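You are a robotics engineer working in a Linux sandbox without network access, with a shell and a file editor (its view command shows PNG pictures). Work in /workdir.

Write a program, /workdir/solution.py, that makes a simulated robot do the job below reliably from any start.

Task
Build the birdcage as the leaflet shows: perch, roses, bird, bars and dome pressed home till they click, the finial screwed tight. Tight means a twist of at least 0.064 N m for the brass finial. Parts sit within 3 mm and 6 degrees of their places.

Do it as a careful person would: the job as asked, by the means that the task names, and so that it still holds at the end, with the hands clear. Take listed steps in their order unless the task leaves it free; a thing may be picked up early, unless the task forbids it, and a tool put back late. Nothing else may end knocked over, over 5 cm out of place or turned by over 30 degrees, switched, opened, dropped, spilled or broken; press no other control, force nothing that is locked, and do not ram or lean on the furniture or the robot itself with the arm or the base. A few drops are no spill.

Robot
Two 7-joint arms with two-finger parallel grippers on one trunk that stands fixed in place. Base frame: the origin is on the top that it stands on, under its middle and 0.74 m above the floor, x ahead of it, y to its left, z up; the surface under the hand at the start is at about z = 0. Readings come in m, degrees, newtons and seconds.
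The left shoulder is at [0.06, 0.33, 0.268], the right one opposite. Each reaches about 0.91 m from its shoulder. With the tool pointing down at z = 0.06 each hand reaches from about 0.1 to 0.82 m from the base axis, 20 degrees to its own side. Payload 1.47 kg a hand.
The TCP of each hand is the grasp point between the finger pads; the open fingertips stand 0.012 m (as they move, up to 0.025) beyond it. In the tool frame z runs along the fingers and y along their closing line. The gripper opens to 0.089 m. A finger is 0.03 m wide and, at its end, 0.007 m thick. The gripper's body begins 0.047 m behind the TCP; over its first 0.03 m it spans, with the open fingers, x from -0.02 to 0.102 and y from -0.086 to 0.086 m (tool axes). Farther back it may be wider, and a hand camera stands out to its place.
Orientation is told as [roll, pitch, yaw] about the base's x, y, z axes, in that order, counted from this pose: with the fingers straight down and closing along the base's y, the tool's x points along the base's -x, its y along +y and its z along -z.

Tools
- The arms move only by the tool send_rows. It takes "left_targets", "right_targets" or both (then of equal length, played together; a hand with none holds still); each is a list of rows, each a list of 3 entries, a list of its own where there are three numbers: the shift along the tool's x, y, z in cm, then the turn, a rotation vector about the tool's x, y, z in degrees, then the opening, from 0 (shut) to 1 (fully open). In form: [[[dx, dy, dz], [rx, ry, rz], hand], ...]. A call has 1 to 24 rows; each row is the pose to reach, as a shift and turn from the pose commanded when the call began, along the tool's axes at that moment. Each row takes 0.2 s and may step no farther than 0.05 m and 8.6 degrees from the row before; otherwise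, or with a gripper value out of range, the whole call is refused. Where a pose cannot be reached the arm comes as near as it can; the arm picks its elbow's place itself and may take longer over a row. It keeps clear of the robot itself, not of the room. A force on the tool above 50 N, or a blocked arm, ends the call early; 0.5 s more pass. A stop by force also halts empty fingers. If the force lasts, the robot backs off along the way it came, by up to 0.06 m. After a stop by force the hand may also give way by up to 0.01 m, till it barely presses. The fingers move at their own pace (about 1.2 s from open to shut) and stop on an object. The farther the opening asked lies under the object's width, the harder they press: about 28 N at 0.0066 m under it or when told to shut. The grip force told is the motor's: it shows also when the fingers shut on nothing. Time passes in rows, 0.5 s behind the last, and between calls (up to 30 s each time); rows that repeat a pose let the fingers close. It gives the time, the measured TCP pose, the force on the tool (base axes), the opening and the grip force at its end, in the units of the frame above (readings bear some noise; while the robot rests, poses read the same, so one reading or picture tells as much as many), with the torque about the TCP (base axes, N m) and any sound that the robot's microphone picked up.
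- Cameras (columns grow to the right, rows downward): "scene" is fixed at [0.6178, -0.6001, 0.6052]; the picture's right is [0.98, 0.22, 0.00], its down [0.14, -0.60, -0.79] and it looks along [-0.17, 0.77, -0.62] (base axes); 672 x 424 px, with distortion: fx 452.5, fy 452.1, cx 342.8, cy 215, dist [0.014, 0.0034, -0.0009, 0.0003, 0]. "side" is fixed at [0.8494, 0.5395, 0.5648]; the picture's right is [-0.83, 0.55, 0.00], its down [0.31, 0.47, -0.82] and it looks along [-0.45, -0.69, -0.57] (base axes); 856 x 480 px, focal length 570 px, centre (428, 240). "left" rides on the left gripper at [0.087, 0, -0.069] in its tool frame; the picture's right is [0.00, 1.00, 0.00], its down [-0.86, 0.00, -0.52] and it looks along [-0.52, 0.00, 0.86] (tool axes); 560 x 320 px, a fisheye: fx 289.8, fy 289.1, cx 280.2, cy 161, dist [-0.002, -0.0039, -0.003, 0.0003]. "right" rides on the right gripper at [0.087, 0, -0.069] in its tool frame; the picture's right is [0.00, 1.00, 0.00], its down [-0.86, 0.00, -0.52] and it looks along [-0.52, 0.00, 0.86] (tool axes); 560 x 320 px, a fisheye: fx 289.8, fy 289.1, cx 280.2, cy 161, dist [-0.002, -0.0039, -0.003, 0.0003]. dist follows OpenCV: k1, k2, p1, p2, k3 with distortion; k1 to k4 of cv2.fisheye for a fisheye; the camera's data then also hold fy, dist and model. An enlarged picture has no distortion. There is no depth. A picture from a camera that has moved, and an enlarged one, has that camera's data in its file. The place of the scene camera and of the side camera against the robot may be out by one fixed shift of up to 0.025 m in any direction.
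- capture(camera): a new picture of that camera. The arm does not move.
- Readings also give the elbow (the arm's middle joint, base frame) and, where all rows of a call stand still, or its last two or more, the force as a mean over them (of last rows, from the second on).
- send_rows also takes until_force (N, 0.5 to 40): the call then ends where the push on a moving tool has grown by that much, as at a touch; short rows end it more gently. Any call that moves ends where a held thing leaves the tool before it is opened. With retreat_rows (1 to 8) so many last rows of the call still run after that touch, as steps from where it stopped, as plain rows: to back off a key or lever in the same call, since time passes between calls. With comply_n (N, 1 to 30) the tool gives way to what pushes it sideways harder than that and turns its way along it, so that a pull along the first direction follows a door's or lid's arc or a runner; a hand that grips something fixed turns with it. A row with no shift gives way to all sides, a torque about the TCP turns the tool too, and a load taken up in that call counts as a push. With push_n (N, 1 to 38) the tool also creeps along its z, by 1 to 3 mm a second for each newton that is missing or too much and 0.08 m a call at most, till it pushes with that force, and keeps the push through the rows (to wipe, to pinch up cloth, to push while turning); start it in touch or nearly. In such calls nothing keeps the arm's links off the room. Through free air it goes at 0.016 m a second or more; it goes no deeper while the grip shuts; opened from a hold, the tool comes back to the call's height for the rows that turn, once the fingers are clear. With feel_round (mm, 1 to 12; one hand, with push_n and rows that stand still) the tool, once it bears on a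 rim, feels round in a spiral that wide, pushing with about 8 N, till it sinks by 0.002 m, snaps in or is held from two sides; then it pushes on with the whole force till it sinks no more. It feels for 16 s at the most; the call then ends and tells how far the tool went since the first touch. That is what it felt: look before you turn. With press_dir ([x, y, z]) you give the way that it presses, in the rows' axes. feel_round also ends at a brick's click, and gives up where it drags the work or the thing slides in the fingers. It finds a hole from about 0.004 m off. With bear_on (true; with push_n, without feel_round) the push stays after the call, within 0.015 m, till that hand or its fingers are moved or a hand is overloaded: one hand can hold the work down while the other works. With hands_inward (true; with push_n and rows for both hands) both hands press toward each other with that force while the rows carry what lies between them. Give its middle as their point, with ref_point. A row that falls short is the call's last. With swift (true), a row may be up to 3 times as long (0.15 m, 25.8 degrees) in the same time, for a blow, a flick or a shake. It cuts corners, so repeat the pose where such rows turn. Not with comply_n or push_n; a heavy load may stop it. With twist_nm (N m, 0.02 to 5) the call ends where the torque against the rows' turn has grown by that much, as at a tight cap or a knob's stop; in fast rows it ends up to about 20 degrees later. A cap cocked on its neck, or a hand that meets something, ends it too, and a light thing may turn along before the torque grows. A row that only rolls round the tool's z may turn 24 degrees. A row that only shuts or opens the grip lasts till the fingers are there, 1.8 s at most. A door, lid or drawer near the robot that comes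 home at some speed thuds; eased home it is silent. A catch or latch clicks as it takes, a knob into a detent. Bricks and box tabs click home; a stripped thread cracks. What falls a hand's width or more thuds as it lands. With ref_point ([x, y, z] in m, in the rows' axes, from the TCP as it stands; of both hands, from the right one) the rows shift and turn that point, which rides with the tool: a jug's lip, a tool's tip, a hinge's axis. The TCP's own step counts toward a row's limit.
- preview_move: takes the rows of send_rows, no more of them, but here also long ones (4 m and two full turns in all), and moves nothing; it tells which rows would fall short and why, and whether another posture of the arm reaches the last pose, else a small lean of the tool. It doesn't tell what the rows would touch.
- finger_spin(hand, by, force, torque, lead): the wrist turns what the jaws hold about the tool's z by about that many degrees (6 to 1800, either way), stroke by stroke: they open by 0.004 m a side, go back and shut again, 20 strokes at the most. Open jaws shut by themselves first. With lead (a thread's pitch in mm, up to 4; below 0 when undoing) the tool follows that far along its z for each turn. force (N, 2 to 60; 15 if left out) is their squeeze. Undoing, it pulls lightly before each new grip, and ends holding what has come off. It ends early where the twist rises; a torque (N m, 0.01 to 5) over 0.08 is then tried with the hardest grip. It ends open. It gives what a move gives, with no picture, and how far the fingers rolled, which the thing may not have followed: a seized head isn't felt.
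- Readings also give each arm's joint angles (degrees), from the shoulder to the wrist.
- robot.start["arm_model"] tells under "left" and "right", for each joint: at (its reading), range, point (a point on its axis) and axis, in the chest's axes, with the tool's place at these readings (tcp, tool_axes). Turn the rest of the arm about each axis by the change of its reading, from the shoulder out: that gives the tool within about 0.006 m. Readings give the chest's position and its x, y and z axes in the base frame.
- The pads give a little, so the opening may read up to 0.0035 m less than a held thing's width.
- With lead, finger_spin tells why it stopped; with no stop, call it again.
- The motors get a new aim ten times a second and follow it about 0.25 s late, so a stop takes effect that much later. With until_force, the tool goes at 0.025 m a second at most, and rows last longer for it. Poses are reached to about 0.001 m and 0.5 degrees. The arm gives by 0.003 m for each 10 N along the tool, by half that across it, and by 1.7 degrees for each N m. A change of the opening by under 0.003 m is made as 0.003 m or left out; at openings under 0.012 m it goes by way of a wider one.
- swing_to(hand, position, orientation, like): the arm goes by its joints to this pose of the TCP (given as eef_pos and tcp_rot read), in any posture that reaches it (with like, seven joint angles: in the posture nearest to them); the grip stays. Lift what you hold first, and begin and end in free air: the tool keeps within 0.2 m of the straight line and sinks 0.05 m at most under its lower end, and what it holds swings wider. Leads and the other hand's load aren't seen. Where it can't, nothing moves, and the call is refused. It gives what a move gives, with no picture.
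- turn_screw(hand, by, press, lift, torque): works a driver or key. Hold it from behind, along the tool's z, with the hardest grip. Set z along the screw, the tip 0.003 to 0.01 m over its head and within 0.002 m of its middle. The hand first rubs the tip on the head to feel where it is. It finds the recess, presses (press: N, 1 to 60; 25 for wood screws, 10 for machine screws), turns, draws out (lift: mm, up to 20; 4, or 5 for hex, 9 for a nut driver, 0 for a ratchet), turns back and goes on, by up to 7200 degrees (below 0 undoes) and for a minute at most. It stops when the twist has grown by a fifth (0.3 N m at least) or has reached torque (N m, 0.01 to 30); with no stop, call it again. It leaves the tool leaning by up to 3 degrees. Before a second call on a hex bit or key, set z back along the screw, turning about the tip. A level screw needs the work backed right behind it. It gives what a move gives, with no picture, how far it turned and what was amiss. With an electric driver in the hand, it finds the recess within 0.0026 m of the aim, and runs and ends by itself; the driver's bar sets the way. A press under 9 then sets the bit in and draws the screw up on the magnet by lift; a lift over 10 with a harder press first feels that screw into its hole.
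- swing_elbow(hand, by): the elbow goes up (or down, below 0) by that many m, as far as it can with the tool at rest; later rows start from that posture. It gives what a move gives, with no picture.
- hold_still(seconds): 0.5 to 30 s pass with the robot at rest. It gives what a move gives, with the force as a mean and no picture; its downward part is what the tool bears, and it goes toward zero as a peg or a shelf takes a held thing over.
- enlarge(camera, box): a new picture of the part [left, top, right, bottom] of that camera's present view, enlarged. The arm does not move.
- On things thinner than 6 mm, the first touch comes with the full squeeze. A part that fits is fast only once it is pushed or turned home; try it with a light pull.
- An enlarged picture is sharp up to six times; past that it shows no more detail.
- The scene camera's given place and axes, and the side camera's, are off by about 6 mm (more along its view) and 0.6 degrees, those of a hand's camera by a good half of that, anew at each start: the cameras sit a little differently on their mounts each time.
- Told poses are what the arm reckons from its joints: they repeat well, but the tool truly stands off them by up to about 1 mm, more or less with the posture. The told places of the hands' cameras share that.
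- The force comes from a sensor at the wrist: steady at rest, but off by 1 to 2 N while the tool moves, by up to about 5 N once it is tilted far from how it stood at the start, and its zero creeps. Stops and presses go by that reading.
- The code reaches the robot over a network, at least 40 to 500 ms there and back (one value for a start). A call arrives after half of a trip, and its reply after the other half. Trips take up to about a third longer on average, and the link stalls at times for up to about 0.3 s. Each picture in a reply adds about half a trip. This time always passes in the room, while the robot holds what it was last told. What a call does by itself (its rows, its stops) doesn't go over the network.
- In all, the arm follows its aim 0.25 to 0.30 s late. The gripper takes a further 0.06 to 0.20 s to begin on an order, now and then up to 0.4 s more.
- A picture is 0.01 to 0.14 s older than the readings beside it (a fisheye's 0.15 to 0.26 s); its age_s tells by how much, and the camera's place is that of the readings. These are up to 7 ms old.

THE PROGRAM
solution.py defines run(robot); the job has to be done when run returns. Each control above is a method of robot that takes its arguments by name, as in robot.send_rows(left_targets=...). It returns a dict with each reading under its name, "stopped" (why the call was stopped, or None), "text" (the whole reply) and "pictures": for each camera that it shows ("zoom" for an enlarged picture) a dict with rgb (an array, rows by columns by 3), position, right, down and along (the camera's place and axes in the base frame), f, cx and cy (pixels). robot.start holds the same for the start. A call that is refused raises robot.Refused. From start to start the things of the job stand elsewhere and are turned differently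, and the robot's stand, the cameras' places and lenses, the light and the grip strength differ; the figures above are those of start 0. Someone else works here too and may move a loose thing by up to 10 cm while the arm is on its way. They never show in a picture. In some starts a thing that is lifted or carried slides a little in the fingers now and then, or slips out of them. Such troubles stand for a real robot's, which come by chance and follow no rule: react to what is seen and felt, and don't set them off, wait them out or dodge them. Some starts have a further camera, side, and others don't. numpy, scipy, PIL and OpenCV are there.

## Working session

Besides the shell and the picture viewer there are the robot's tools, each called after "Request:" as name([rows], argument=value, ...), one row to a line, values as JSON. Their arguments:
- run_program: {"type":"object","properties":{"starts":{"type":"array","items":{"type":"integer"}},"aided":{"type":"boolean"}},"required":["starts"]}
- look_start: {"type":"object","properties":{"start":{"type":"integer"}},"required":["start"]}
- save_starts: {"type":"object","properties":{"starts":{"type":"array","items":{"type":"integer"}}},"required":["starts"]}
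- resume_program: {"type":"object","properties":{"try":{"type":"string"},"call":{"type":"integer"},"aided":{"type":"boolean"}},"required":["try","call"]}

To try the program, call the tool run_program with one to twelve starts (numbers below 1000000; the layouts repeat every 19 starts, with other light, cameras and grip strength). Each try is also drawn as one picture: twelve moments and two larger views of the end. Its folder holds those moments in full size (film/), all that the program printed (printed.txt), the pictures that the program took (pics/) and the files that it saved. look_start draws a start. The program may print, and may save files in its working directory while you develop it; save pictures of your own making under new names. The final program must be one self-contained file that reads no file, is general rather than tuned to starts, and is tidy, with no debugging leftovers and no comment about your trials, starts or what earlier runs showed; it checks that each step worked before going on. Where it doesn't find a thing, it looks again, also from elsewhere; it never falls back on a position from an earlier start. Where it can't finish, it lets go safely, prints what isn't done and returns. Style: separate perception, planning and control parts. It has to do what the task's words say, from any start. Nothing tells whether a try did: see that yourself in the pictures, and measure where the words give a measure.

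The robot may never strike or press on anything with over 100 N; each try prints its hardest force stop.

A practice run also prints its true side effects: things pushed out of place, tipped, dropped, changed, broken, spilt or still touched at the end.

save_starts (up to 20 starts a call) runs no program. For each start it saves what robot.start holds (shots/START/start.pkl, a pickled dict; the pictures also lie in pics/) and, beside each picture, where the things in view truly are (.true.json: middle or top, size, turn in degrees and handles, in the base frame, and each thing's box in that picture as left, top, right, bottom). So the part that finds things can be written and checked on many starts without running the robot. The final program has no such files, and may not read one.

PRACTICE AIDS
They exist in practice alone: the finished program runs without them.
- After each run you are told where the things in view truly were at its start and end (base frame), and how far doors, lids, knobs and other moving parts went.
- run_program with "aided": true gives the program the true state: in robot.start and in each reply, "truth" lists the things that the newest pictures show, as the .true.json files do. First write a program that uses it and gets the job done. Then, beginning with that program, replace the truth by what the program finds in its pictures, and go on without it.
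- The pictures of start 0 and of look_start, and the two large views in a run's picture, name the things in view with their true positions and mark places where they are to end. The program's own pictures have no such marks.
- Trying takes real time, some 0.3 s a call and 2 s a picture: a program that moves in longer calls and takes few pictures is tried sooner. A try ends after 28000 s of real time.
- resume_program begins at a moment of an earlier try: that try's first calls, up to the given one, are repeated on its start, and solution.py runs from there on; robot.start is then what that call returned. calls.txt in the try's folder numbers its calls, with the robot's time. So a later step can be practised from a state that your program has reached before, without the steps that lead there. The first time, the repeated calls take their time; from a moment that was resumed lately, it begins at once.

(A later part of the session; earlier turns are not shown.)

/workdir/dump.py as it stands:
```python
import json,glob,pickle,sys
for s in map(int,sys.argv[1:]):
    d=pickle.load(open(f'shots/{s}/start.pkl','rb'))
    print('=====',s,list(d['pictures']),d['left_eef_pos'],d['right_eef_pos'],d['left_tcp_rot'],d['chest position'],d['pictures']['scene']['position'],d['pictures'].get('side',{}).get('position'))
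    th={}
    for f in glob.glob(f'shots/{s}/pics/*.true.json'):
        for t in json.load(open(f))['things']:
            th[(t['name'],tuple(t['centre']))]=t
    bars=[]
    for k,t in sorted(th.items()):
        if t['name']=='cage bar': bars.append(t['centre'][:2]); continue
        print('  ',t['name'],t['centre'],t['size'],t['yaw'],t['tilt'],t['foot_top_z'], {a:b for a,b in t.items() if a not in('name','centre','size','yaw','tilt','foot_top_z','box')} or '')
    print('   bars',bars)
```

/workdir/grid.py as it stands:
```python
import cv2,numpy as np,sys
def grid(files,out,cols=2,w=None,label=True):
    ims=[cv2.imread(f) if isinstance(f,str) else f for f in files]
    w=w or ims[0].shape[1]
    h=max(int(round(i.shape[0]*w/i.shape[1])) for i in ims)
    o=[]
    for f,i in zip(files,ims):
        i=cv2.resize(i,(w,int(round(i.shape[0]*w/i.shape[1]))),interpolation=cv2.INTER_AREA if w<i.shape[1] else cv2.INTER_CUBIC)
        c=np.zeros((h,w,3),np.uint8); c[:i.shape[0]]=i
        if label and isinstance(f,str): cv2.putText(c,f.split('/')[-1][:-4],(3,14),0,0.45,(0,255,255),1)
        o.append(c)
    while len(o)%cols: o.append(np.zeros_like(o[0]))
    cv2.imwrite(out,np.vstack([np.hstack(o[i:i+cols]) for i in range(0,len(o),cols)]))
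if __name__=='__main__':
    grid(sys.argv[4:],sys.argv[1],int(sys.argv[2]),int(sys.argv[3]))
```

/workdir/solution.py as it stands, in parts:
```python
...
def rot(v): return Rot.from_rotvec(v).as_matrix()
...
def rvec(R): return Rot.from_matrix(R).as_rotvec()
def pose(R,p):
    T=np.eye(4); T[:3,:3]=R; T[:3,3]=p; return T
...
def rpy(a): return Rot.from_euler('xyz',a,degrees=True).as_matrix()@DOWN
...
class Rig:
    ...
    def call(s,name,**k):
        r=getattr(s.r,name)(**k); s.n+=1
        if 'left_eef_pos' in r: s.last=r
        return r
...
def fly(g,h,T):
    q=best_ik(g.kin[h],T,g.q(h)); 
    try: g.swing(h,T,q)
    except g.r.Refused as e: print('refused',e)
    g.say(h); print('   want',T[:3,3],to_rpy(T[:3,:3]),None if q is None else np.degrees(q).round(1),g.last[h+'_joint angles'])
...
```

View /workdir/start0/pics/000_scene.png

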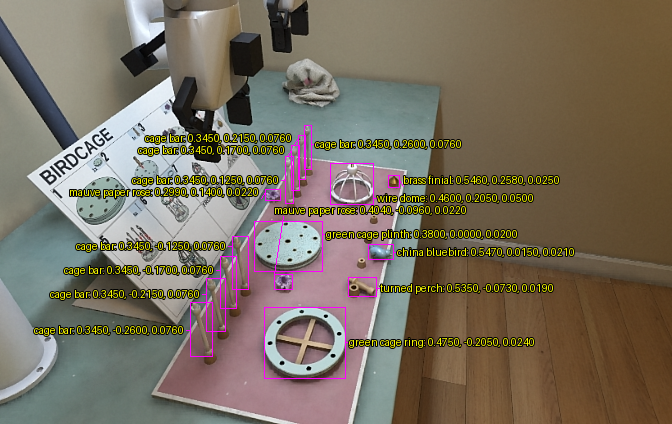

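View /workdir/start0/pics/000_side.png

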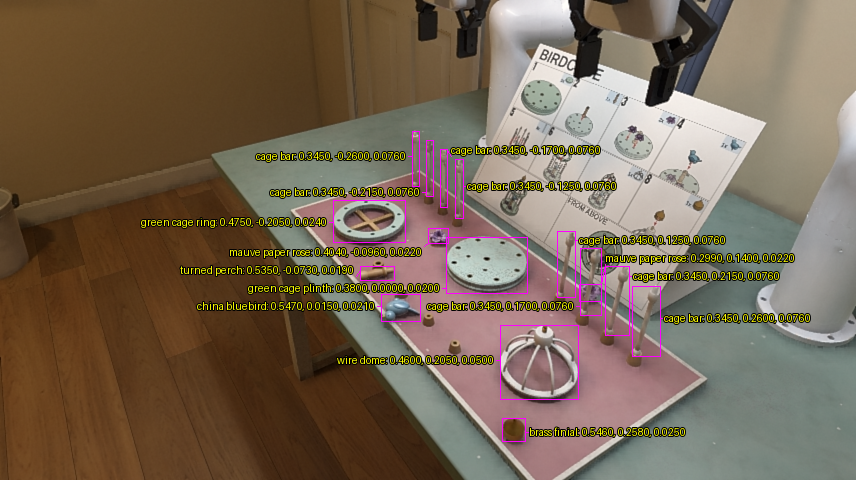

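```bash
cd /workdir; python3 dump.py 0 1 2 3 5; ls runs/003_start4; ls v
```

```text
===== 0 ['scene', 'right', 'left', 'side'] [0.3564, 0.1625, 0.3553] [0.3652, -0.1413, 0.3256] [0.0, 0.0, 0.0] [-0.0001, -0.0001, 0.268] [ 0.6178 -0.6001  0.6052] [0.8494 0.5395 0.5648]
   brass finial [0.546, 0.258, 0.025] [0.024, 0.024, 0.027] 126.0 0 [0.011, 0.038] 
   china bluebird [0.547, 0.015, 0.021] [0.055, 0.022, 0.04] 158.0 110 [0.002, 0.041] 
   green cage plinth [0.38, 0.0, 0.02] [0.126, 0.126, 0.017] 90.0 0 [0.011, 0.028] 
   green cage ring [0.475, -0.205, 0.024] [0.122, 0.122, 0.009] 90.0 0 [0.019, 0.028] 
   mauve paper rose [0.299, 0.14, 0.022] [0.032, 0.032, 0.022] 21.0 0 [0.011, 0.034] 
   mauve paper rose [0.404, -0.096, 0.022] [0.032, 0.032, 0.022] -78.0 0 [0.011, 0.034] 
   turned perch [0.535, -0.073, 0.019] [0.018, 0.018, 0.051] 60.0 94 [0.006, 0.033] 
   wire dome [0.46, 0.205, 0.05] [0.096, 0.096, 0.078] 90.0 0 [0.011, 0.089] 
   bars [[0.345, -0.26], [0.345, -0.215], [0.345, -0.17], [0.345, -0.125], [0.345, 0.125], [0.345, 0.17], [0.345, 0.215], [0.345, 0.26]]
===== 1 ['scene', 'right', 'left', 'side'] [0.3736, 0.1167, 0.3156] [0.4343, -0.1578, 0.2763] [-0.1, 0.0, -0.1] [-0.0, 0.0003, 0.2681] [0.6778 0.6787 0.6032] [ 1.1149 -1.0879  1.0033]
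   brass finial [0.446, 0.342, 0.014] [0.024, 0.024, 0.027] 35.0 0 [0.0, 0.027] 
   china bluebird [0.61, -0.075, 0.01] [0.055, 0.022, 0.04] 97.0 70 [-0.011, 0.032] 
   green cage plinth [0.38, 0.0, 0.02] [0.126, 0.126, 0.017] 90.0 0 [0.011, 0.028] 
   green cage ring [0.475, -0.205, 0.024] [0.122, 0.122, 0.009] 90.0 0 [0.019, 0.028] 
   mauve paper rose [0.478, -0.004, 0.022] [0.032, 0.032, 0.022] -131.0 0 [0.011, 0.034] 
   mauve paper rose [0.539, 0.012, 0.022] [0.032, 0.032, 0.022] -63.0 0 [0.011, 0.034] 
   turned perch [0.444, -0.12, 0.019] [0.018, 0.018, 0.051] -160.0 94 [0.006, 0.033] 
   wire dome [0.445, 0.162, 0.05] [0.096, 0.096, 0.078] 3.0 0 [0.011, 0.089] 
   bars [[0.345, -0.26], [0.345, -0.215], [0.345, -0.17], [0.345, -0.125], [0.345, 0.125], [0.345, 0.17], [0.345, 0.215], [0.345, 0.26]]
===== 2 ['scene', 'right', 'left', 'side'] [0.3899, 0.2497, 0.3368] [0.4476, -0.118, 0.2645] [0.0, 0.0, 0.0] [0.0001, 0.0001, 0.2679] [0.9411 0.5124 0.7008] [ 0.979  -0.8285  0.7853]
   brass finial [0.464, 0.351, 0.014] [0.024, 0.024, 0.027] -95.0 0 [0.0, 0.027] 
   china bluebird [0.553, -0.008, 0.021] [0.055, 0.022, 0.04] -157.0 110 [0.002, 0.041] 
   green cage plinth [0.38, 0.0, 0.02] [0.126, 0.126, 0.017] 90.0 0 [0.011, 0.028] 
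   green cage ring [0.475, -0.205, 0.024] [0.122, 0.122, 0.009] 90.0 0 [0.019, 0.028] 
   mauve paper rose [0.525, 0.116, 0.026] [0.032, 0.032, 0.022] 90.0 0 [0.015, 0.037] 
   mauve paper rose [0.563, 0.181, 0.022] [0.032, 0.032, 0.022] -148.0 0 [0.011, 0.034] 
   turned perch [0.531, -0.114, 0.019] [0.018, 0.018, 0.051] 160.0 93 [0.007, 0.031] 
   wire dome [0.46, 0.205, 0.05] [0.096, 0.096, 0.078] 90.0 0 [0.011, 0.089] 
   bars [[0.345, -0.26], [0.345, -0.215], [0.345, -0.17], [0.345, -0.125], [0.345, 0.125], [0.345, 0.17], [0.345, 0.215], [0.345, 0.26]]
===== 3 ['scene', 'right', 'left', 'side'] [0.4342, 0.1603, 0.281] [0.4277, -0.1772, 0.2695] [0.0, -0.1, -0.1] [-0.0001, 0.0003, 0.2681] [ 0.8881 -0.3806  0.7564] [0.7922 0.5445 0.7564]
   brass finial [0.513, 0.354, 0.014] [0.024, 0.024, 0.027] -92.0 0 [0.0, 0.027] 
   china bluebird [0.293, 0.053, 0.021] [0.055, 0.022, 0.04] 93.0 110 [0.002, 0.041] 
   green cage plinth [0.38, 0.0, 0.02] [0.126, 0.126, 0.017] 90.0 0 [0.011, 0.028] 
   green cage ring [0.475, -0.205, 0.024] [0.122, 0.122, 0.009] 90.0 0 [0.019, 0.028] 
   mauve paper rose [0.298, 0.171, 0.022] [0.032, 0.032, 0.022] -153.0 0 [0.011, 0.034] 
   mauve paper rose [0.549, 0.083, 0.022] [0.032, 0.032, 0.022] 100.0 0 [0.011, 0.034] 
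   turned perch [0.475, -0.08, 0.019] [0.018, 0.018, 0.051] -11.0 93 [0.009, 0.03] 
   wire dome [0.46, 0.205, 0.05] [0.096, 0.096, 0.078] 90.0 0 [0.011, 0.089] 
   bars [[0.345, -0.26], [0.345, -0.215], [0.345, -0.17], [0.345, -0.125], [0.345, 0.125], [0.345, 0.17], [0.345, 0.215], [0.345, 0.26]]
===== 5 ['scene', 'right', 'left', 'side'] [0.4349, 0.1591, 0.2531] [0.4117, -0.2109, 0.266] [0.1, 0.2, 0.4] [-0.0002, 0.0001, 0.268] [ 0.976  -0.8415  0.8428] [1.0693 0.6602 1.0748]
   brass finial [0.329, 0.364, 0.009] [0.024, 0.024, 0.027] 110.0 125 [-0.011, 0.028] 
   china bluebird [0.486, -0.117, 0.021] [0.055, 0.022, 0.04] -8.0 110 [0.002, 0.041] 
   green cage plinth [0.38, 0.0, 0.02] [0.126, 0.126, 0.017] 90.0 0 [0.011, 0.028] 
   green cage ring [0.475, -0.205, 0.024] [0.122, 0.122, 0.009] 90.0 0 [0.019, 0.028] 
   mauve paper rose [0.388, 0.107, 0.022] [0.032, 0.032, 0.022] 164.0 0 [0.011, 0.034] 
   mauve paper rose [0.554, 0.05, 0.022] [0.032, 0.032, 0.022] -31.0 0 [0.011, 0.034] 
   turned perch [0.432, -0.106, 0.019] [0.018, 0.018, 0.051] -121.0 93 [0.009, 0.03] 
   wire dome [0.486, 0.176, 0.05] [0.096, 0.096, 0.078] 162.0 0 [0.011, 0.089] 
   bars [[0.345, -0.26], [0.345, -0.215], [0.345, -0.17], [0.345, -0.125], [0.345, 0.125], [0.345, 0.17], [0.345, 0.215], [0.345, 0.26]]
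a0.png
a1.png
bar10.png
bird0.png
bird1.png
bird2.png
bird3.png
bird4.png
bird5.png
calls.txt
dome0.png
dome1.png
film
film.png
fin0.png
fin1.png
hub0.png
hub1.png
leaf00.png
leaf01.png
leaf02.png
leaf03.png
leaf04.png
leaf05.png
leaf06.png
leaf07.png
log.pkl
perch0.png
perch2.png
perch4.png
pics
plinth0.png
printed.txt
ring0.png
ring1.png
rose0.png
rose2.png
rose4.png
solution.py
a.png
b.png
scene_grid.png
side_grid.png
```

```bash
cd /workdir; R=runs/003_start4; python3 grid.py v/a.png 5 320 $R/bird0.png $R/bird1.png $R/bird2.png $R/bird4.png $R/perch0.png $R/perch2.png $R/rose0.png $R/rose2.png $R/rose4.png $R/plinth0.png $R/ring0.png $R/ring1.png $R/dome0.png $R/dome1.png $R/hub0.png $R/hub1.png $R/fin0.png $R/fin1.png $R/bar10.png $R/a0.png; python3 grid.py v/b.png 4 400 $R/leaf0*.png
```

```text
(no output)
```

View /workdir/v/a.png

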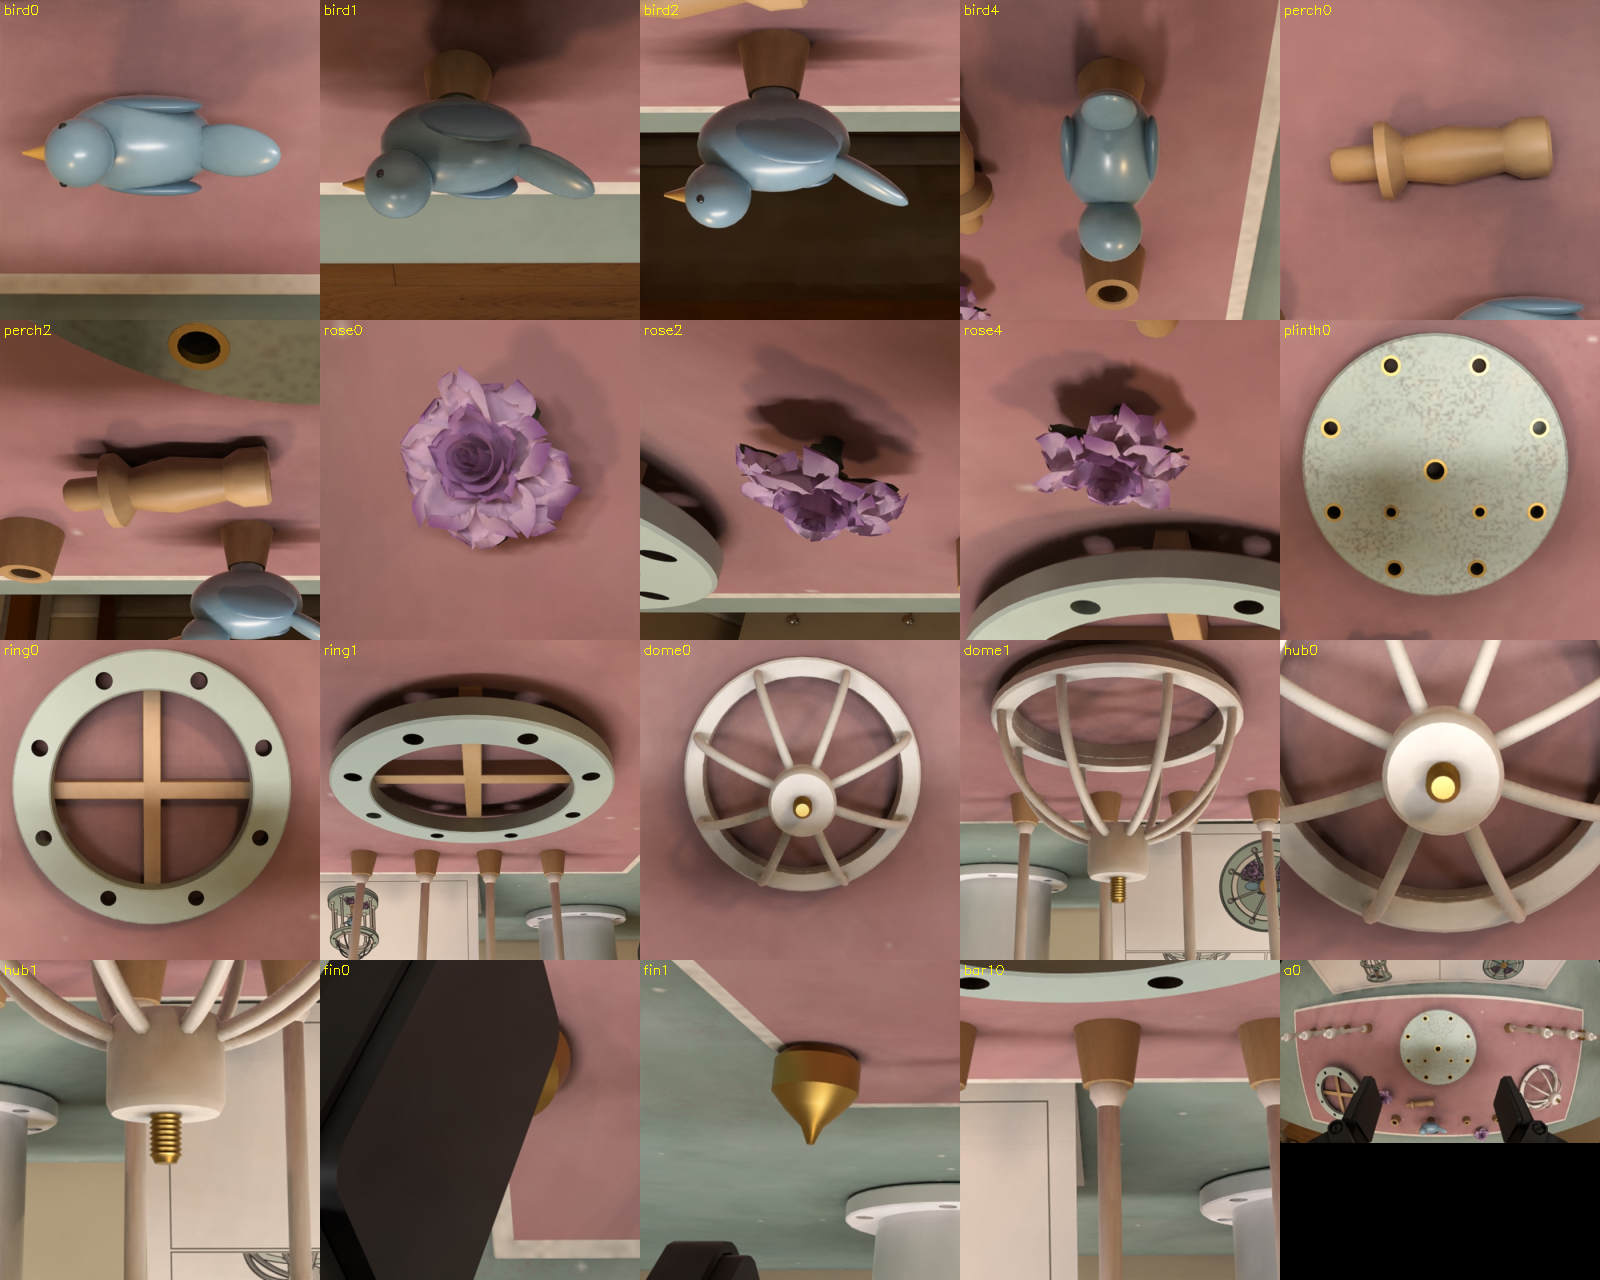

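View /workdir/v/b.png

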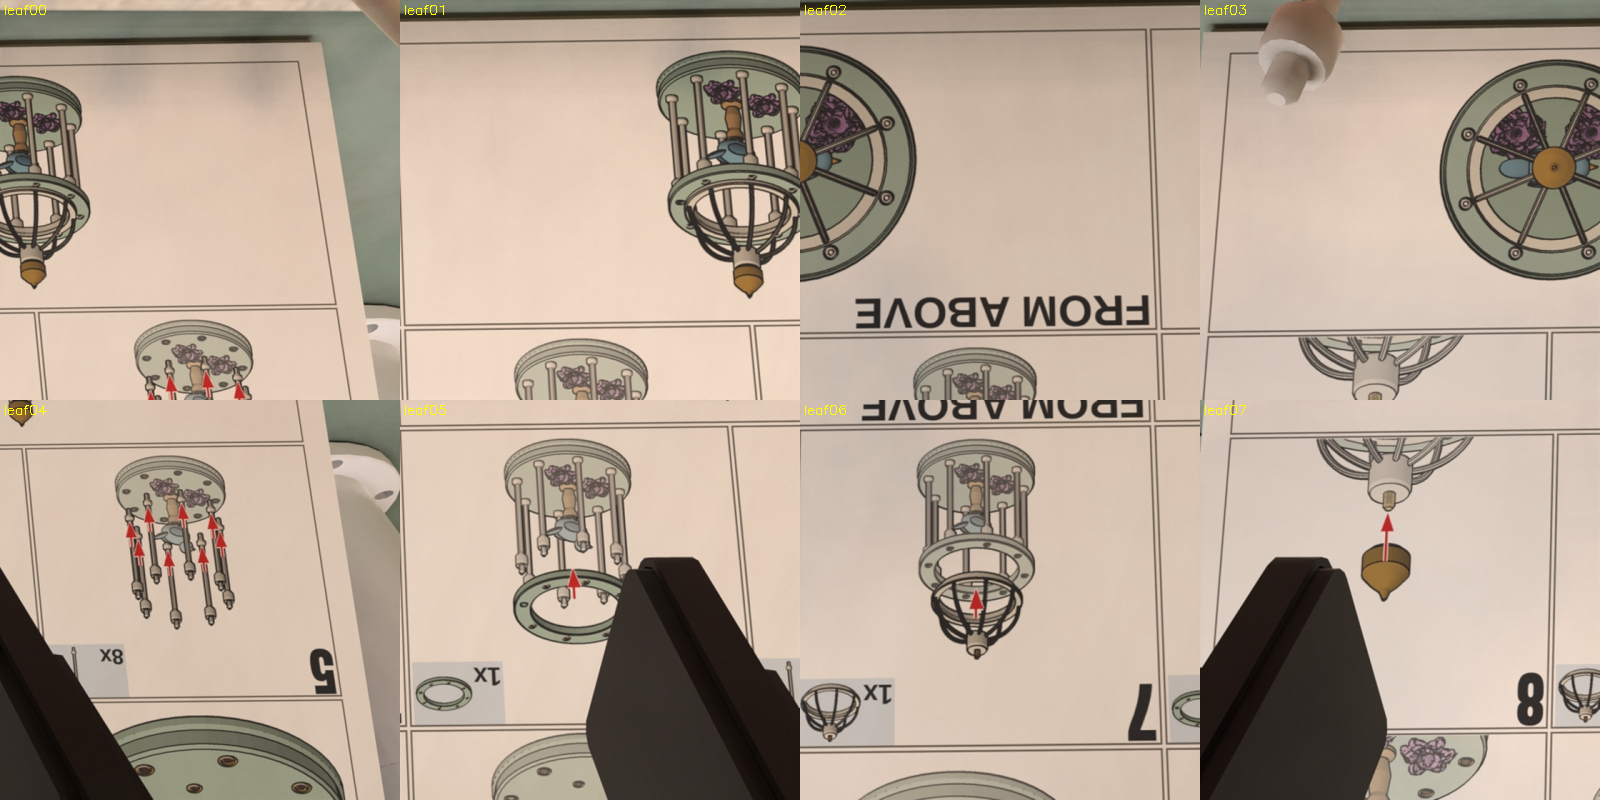

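```bash
cd /workdir; grep settle runs/008_start10/out.txt; grep -A3 -E "touch|push|still|up" runs/008_start10/out.txt | grep '#' | cut -c1-200 | head -40
```

```text
settle [ 0.3    -0.1    -0.4304] [ 0.     -0.2    -0.4304] [ 0.     -0.1    -0.4304] [-0.1, 0.3, -90.0]
settle [-0.1     0.1     0.6696] [-0.1     0.2     0.6696] [-0.1     0.1     0.6696] [0.3, 0.0, -90.0]
settle [-0.1     0.1    -0.2304] [-0.1     0.2    -0.2304] [-0.1     0.2    -0.2304] [-0.4, 0.0, -90.0]
settle [-0.1     0.3    -0.2304] [-0.2     0.2    -0.2304] [-0.2     0.2    -0.2304] [0.3, 0.0, -90.0]
settle [ 0.7    -0.9     0.3696] [ 0.5    -0.7     0.1696] [ 0.5    -0.7     0.2696] [-0.4, 0.0, -90.0]
settle [-0.3     0.2     0.0696] [-0.2     0.2     0.1696] [-0.2     0.2     0.1696] [0.3, 0.0, -90.0]
settle [-0.1     0.3    -0.9304] [-0.1     0.3    -0.8304] [-0.1     0.3    -0.8304] [-0.1, -0.3, -90.0]
settle [ 0.1    -0.4     0.4696] [ 0.3    -0.3     0.5696] [ 0.2    -0.3     0.4696] [0.0, 0.4, -90.0]
settle [ 0.1    -0.3     0.3696] [ 0.1    -0.3     0.3696] [ 0.1    -0.3     0.3696] [-0.1, -0.3, -90.0]
settle [-0.4     0.6    -0.7304] [-0.3     0.4    -0.7304] [-0.3     0.4    -0.7304] [0.3, 0.0, -90.0]
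settle [0.5    0.     0.2696] [0.4    0.1    0.1696] [0.4    0.1    0.1696] [-0.3, 0.0, -90.0]
settle [0.4    0.1    0.1696] [0.3    0.     0.1696] [0.3    0.     0.1696] [0.0, 0.4, -90.0]
#56 touch t 62.0 [0.3705, -0.0192, 0.0524] [0.1, -0.3, -90.0] F [-0.1, -0.4, 0.8] M [0.05, 0.0, 0.0] w 0.0 22.9 stopped in row 5 (right hand): the force on the tool changed by as much as was asked; th
#57 push8 t 63.4 [0.3708, -0.019, 0.0523] [0.2, -0.1, -90.0] F [-0.9, -1.7, 6.3] M [0.07, 0.03, 0.03] w 0.0 22.3  
#58 push16 t 64.8 [0.3708, -0.019, 0.0523] [0.1, -0.1, -90.0] F [-4.3, -5.0, 15.7] M [0.0, 0.1, 0.02] w 0.0 22.2  
#59 still t 65.8 [0.3708, -0.0189, 0.0523] [0.1, -0.1, -90.0] F [-4.3, -4.9, 15.7] M [0.01, 0.1, 0.02] w 0.0 21.7  
#60 up t 67.1 [0.3703, -0.0192, 0.0546] [0.1, -0.2, -90.0] F [0.1, -0.3, 0.3] M [0.04, 0.01, 0.0] w 0.0 22.6  
#62 touch t 69.4 [0.3704, -0.0206, 0.0521] [-0.3, 0.1, -90.0] F [0.0, -0.3, 0.3] M [0.04, 0.01, 0.01] w 0.0 22.9 stopped in row 5 (right hand): the force on the tool changed by as much as was asked; t
#63 push8 t 70.8 [0.3706, -0.0204, 0.052] [0.0, 0.2, -90.0] F [0.4, 0.2, 5.2] M [-0.03, -0.03, 0.01] w 0.0 22.4  
#64 push16 t 72.2 [0.3705, -0.0203, 0.052] [0.2, 0.1, -90.0] F [1.2, 0.2, 13.0] M [-0.08, -0.02, 0.02] w 0.0 22.6  
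#65 still t 73.3 [0.3705, -0.0203, 0.052] [0.2, 0.1, -90.0] F [1.2, 0.2, 13.0] M [-0.08, -0.01, 0.03] w 0.0 22.3  
#66 up t 74.5 [0.3669, -0.0229, 0.054] [-0.4, -0.2, -90.0] F [0.1, -0.3, 0.2] M [0.04, 0.02, 0.0] w 0.0 22.9  
#70 touch t 82.1 [0.4488, -0.0998, 0.0352] [0.2, -0.1, -0.3] F [0.0, -0.6, 0.8] M [0.08, 0.0, 0.01] w 0.0 22.9 stopped in row 4 (right hand): the force on the tool changed by as much as was asked; the
#71 push8 t 83.5 [0.4489, -0.0997, 0.0351] [0.2, 0.0, -0.3] F [-2.7, -2.3, 7.6] M [0.05, 0.12, 0.02] w 0.0 22.4  
#72 push16 t 84.9 [0.449, -0.0997, 0.035] [0.2, 0.0, -0.3] F [-6.4, -4.6, 16.6] M [-0.02, 0.22, 0.02] w 0.0 21.9  
#73 still t 86.0 [0.449, -0.0997, 0.035] [0.2, 0.0, -0.3] F [-6.4, -4.5, 16.6] M [-0.01, 0.21, 0.01] w 0.0 21.8  
#74 up t 87.2 [0.4489, -0.0998, 0.0383] [0.2, -0.1, -0.3] F [0.0, -0.6, 0.3] M [0.09, 0.01, 0.0] w 0.0 22.8  
#76 touch t 89.4 [0.4507, -0.0998, 0.0353] [-0.1, 0.3, 0.2] F [-0.2, -0.7, 0.8] M [0.08, 0.0, 0.0] w 0.0 22.7 stopped in row 4 (right hand): the force on the tool changed by as much as was asked; the 
#77 push8 t 90.8 [0.4508, -0.0997, 0.0352] [0.1, 0.0, 0.2] F [-0.5, -0.3, 7.6] M [0.07, 0.05, -0.01] w 0.0 21.6  
#78 push16 t 92.3 [0.4508, -0.0997, 0.0351] [0.0, 0.0, 0.2] F [-0.1, -1.4, 14.3] M [0.07, 0.1, 0.03] w 0.0 22.7  
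#79 still t 93.3 [0.4508, -0.0997, 0.0351] [0.0, 0.0, 0.2] F [-0.1, -1.3, 14.3] M [0.06, 0.09, 0.02] w 0.0 21.9  
#80 up t 94.5 [0.447, -0.1017, 0.0372] [-0.2, 0.4, 0.2] F [0.0, -0.4, 0.3] M [0.06, 0.01, 0.0] w 0.0 22.4  
#85 touch t 105.0 [0.5505, 0.0499, 0.0402] [-0.1, 0.1, -170.4] F [0.1, -0.6, 1.1] M [0.09, 0.0, 0.01] w 0.0 22.4 stopped in row 3 (right hand): the force on the tool changed by as much as was asked; t
#86 push8 t 106.4 [0.5519, 0.0514, 0.0396] [-0.2, 0.4, -170.4] F [-0.6, -0.3, 8.5] M [-0.01, 0.02, 0.0] w 0.0 22.3  
#87 push16 t 107.8 [0.55, 0.056, 0.0353] [-0.8, 0.3, -170.0] F [-2.4, 3.8, 10.6] M [0.16, 0.21, -0.05] w 0.0 22.2  
#88 still t 108.9 [0.5501, 0.056, 0.0353] [-0.8, 0.3, -170.0] F [-2.4, 3.7, 10.6] M [0.15, 0.21, -0.06] w 0.0 22.2  
#89 up t 110.1 [0.5505, 0.0494, 0.0371] [-0.2, 0.1, -170.2] F [0.1, -0.6, 0.2] M [0.08, 0.03, 0.0] w 0.0 22.8  
#91 touch t 112.3 [0.5502, 0.0502, 0.0352] [-0.1, 0.1, -170.2] F [-0.2, -1.0, 1.0] M [0.11, 0.03, 0.01] w 0.0 22.9 stopped in row 4 (right hand): the force on the tool changed by as much as was asked;
#92 push8 t 113.8 [0.5506, 0.0505, 0.0351] [-0.1, 0.0, -170.2] F [0.1, -1.6, 7.1] M [0.06, 0.03, 0.03] w 0.0 21.5  
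#93 push16 t 115.2 [0.5506, 0.0504, 0.0351] [-0.3, 0.1, -170.2] F [-1.9, -1.8, 15.2] M [0.03, 0.18, 0.0] w 0.0 21.5  
#94 still t 116.2 [0.5506, 0.0504, 0.0351] [-0.3, 0.1, -170.2] F [-2.0, -1.9, 15.3] M [0.04, 0.16, -0.01] w 0.0 21.6  
#95 up t 117.5 [0.5482, 0.0481, 0.0352] [-0.1, -0.1, -170.2] F [2.2, 0.7, 1.5] M [0.13, -0.05, -0.01] w 0.0 22.1  
```

View /workdir/v/scene_grid.png

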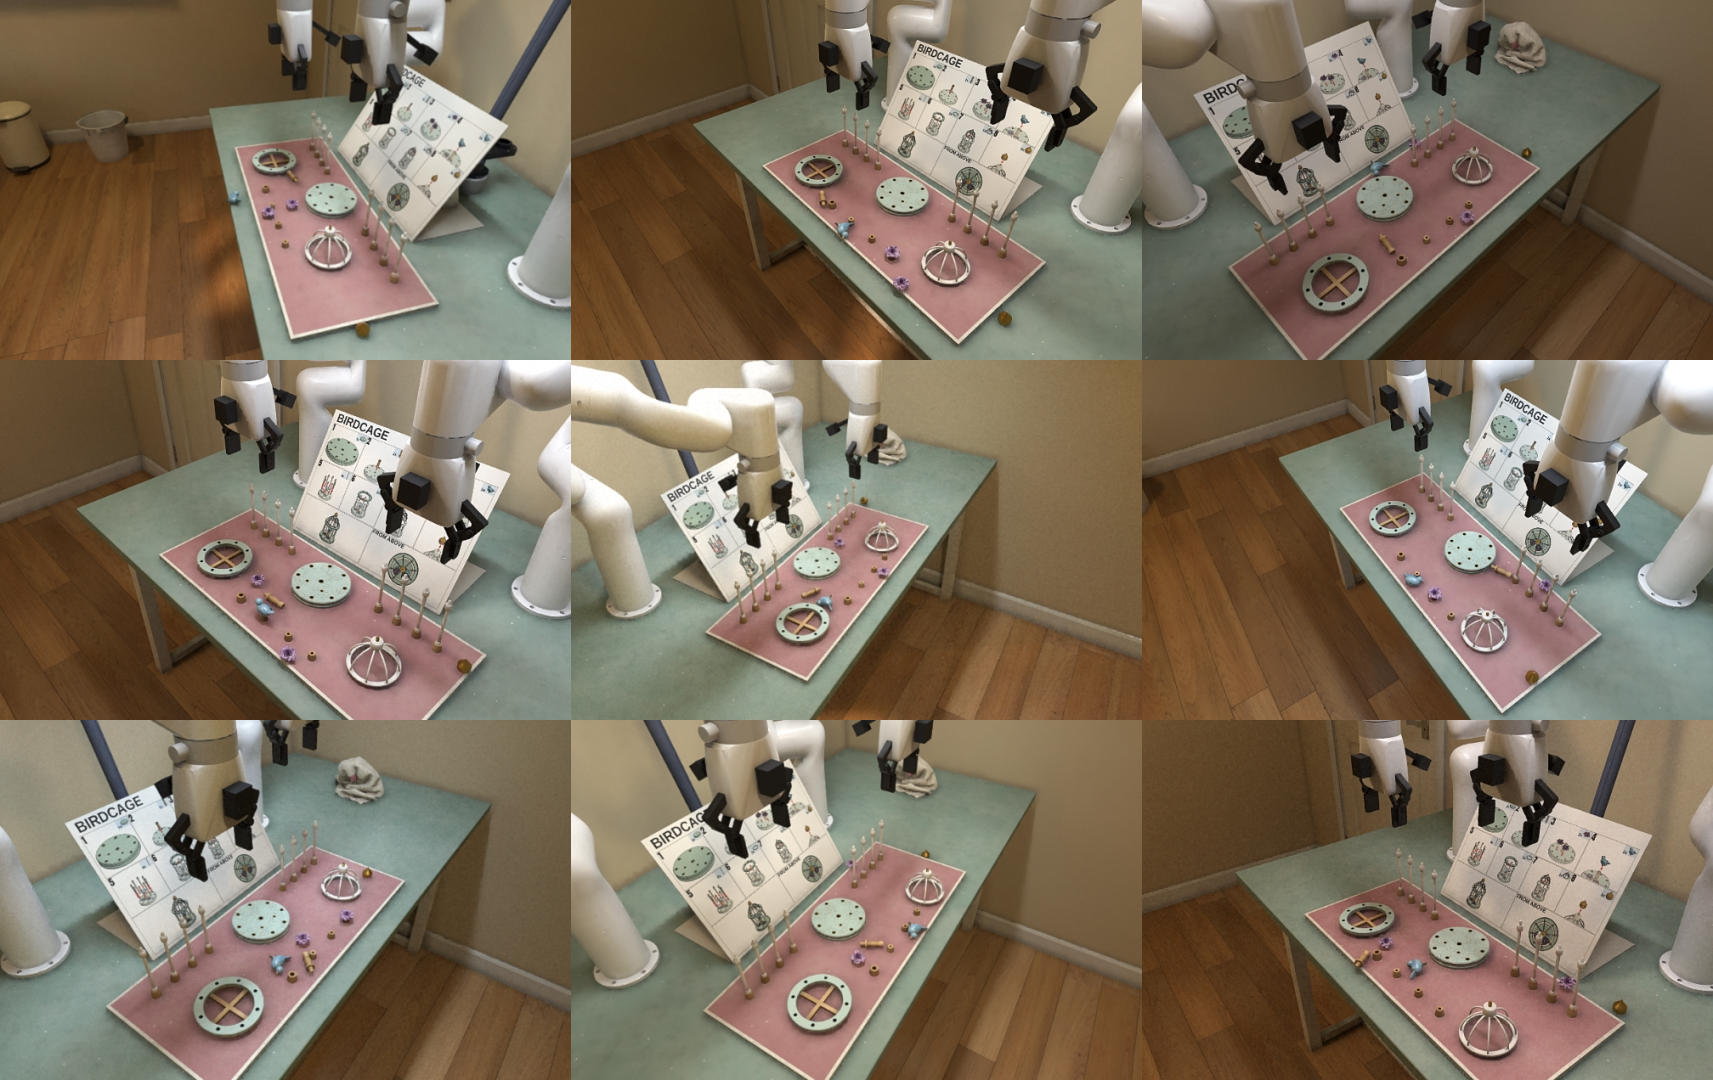

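```bash
cd /workdir; cat x/mk.sh; cat > x/e5.py <<'EOF'
print=_print
def run(robot):
    g=Rig(robot); h='right'
    fly(g,'left',pose(rpy([0,0,90]),[0.45,0.38,0.30]))
    T=pose(rpy([0,0,-90]),[0.38,0,0.12]); fly(g,h,T)
    C=T.copy()
    def go(v,w=(0,0,0),n=1,hold=0):
        nonlocal C
        N=pose(rot(np.radians(w))@C[:3,:3],C[:3,3]+np.array(v)/1000)
        rows=g.rows(C,N,1.0,n=n); rows+=rows[-1:]*hold
        a=g.T(h); g.call('send_rows',right_targets=rows); C=N; b=g.T(h)
        print(v,w,n,hold,'moved',((b[:3,3]-a[:3,3])*1000).round(1),'err',((b[:3,3]-C[:3,3])*1000).round(1),np.degrees(rvec(b[:3,:3]@C[:3,:3].T)).round(1),g.last[h+'_joint angles'])
    go((0,0,0))
    for s in (0.1,0.2,0.5,1):
        for i in range(3): go((s,0,0))
        for i in range(3): go((0,-s,0))
        go((-3*s,3*s,0))
    for i in range(3): go((0,0,-1))
    for i in range(3): go((0,0,-5),n=3,hold=2)
    for i in range(3): go((0,0,0),(0.3,0,0))
    go((0,0,0),(-0.9,0,0))
    for i in range(3):
        go((0,0,40),n=3); go((0,0,-40),n=3,hold=3)
    for i in range(2):
        go((40,-60,0),n=3); go((-40,60,0),n=3,hold=3)
EOF
x/mk.sh e5.py; wc -l solution.py
```

```text
#!/bin/bash
cat /workdir/x/base.py /workdir/x/$1 > /workdir/solution.py
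171 solution.py
```

Request:
run_program(starts=[18], aided=true)

```text
start 18: the program ran to its end; ended at 68 s after 51 calls; force stops 0; side effects: none; picture: runs/009_start18/film.png
truly, at the start (base frame, m): green cage ring middle [0.475, -0.205, 0.024], turned 90.0 degrees; turned perch middle [0.525, -0.085, 0.041], turned 90.0 degrees; china bluebird middle [0.484, -0.092, 0.021], turned 80.0 degrees; mauve paper rose middle [0.555, -0.017, 0.022], turned -115.0 degrees; mauve paper rose middle [0.56, 0.142, 0.022], turned -123.0 degrees; cage bar middle [0.345, -0.125, 0.076], turned 90.0 degrees; cage bar middle [0.345, -0.17, 0.076], turned 90.0 degrees; cage bar middle [0.345, -0.215, 0.076], turned 90.0 degrees; cage bar middle [0.345, -0.26, 0.076], turned 90.0 degrees; cage bar middle [0.345, 0.125, 0.076], turned 90.0 degrees; cage bar middle [0.345, 0.17, 0.076], turned 90.0 degrees; cage bar middle [0.345, 0.215, 0.076], turned 90.0 degrees; cage bar middle [0.345, 0.26, 0.076], turned 90.0 degrees; wire dome middle [0.424, 0.169, 0.05], turned -88.0 degrees; brass finial middle [0.532, 0.259, 0.025], turned -168.0 degrees; green cage plinth middle [0.38, 0.0, 0.02], turned 90.0 degrees
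truly, at the end (base frame, m): green cage ring middle [0.475, -0.205, 0.024], turned 90.0 degrees; turned perch middle [0.525, -0.085, 0.041], turned 90.0 degrees; china bluebird middle [0.484, -0.092, 0.021], turned 80.0 degrees; mauve paper rose middle [0.555, -0.017, 0.022], turned -115.0 degrees; mauve paper rose middle [0.56, 0.142, 0.022], turned -123.0 degrees; cage bar middle [0.345, -0.125, 0.076], turned 90.0 degrees; cage bar middle [0.345, -0.17, 0.076], turned 90.0 degrees; cage bar middle [0.345, -0.215, 0.076], turned 90.0 degrees; cage bar middle [0.345, -0.26, 0.076], turned 90.0 degrees; cage bar middle [0.345, 0.125, 0.076], turned 90.0 degrees; cage bar middle [0.345, 0.17, 0.076], turned 90.0 degrees; cage bar middle [0.345, 0.215, 0.076], turned 90.0 degrees; cage bar middle [0.345, 0.26, 0.076], turned 90.0 degrees; wire dome middle [0.424, 0.169, 0.05], turned -88.0 degrees; brass finial middle [0.532, 0.259, 0.025], turned -168.0 degrees; green cage plinth middle [0.38, 0.0, 0.02], turned 90.0 degrees
```

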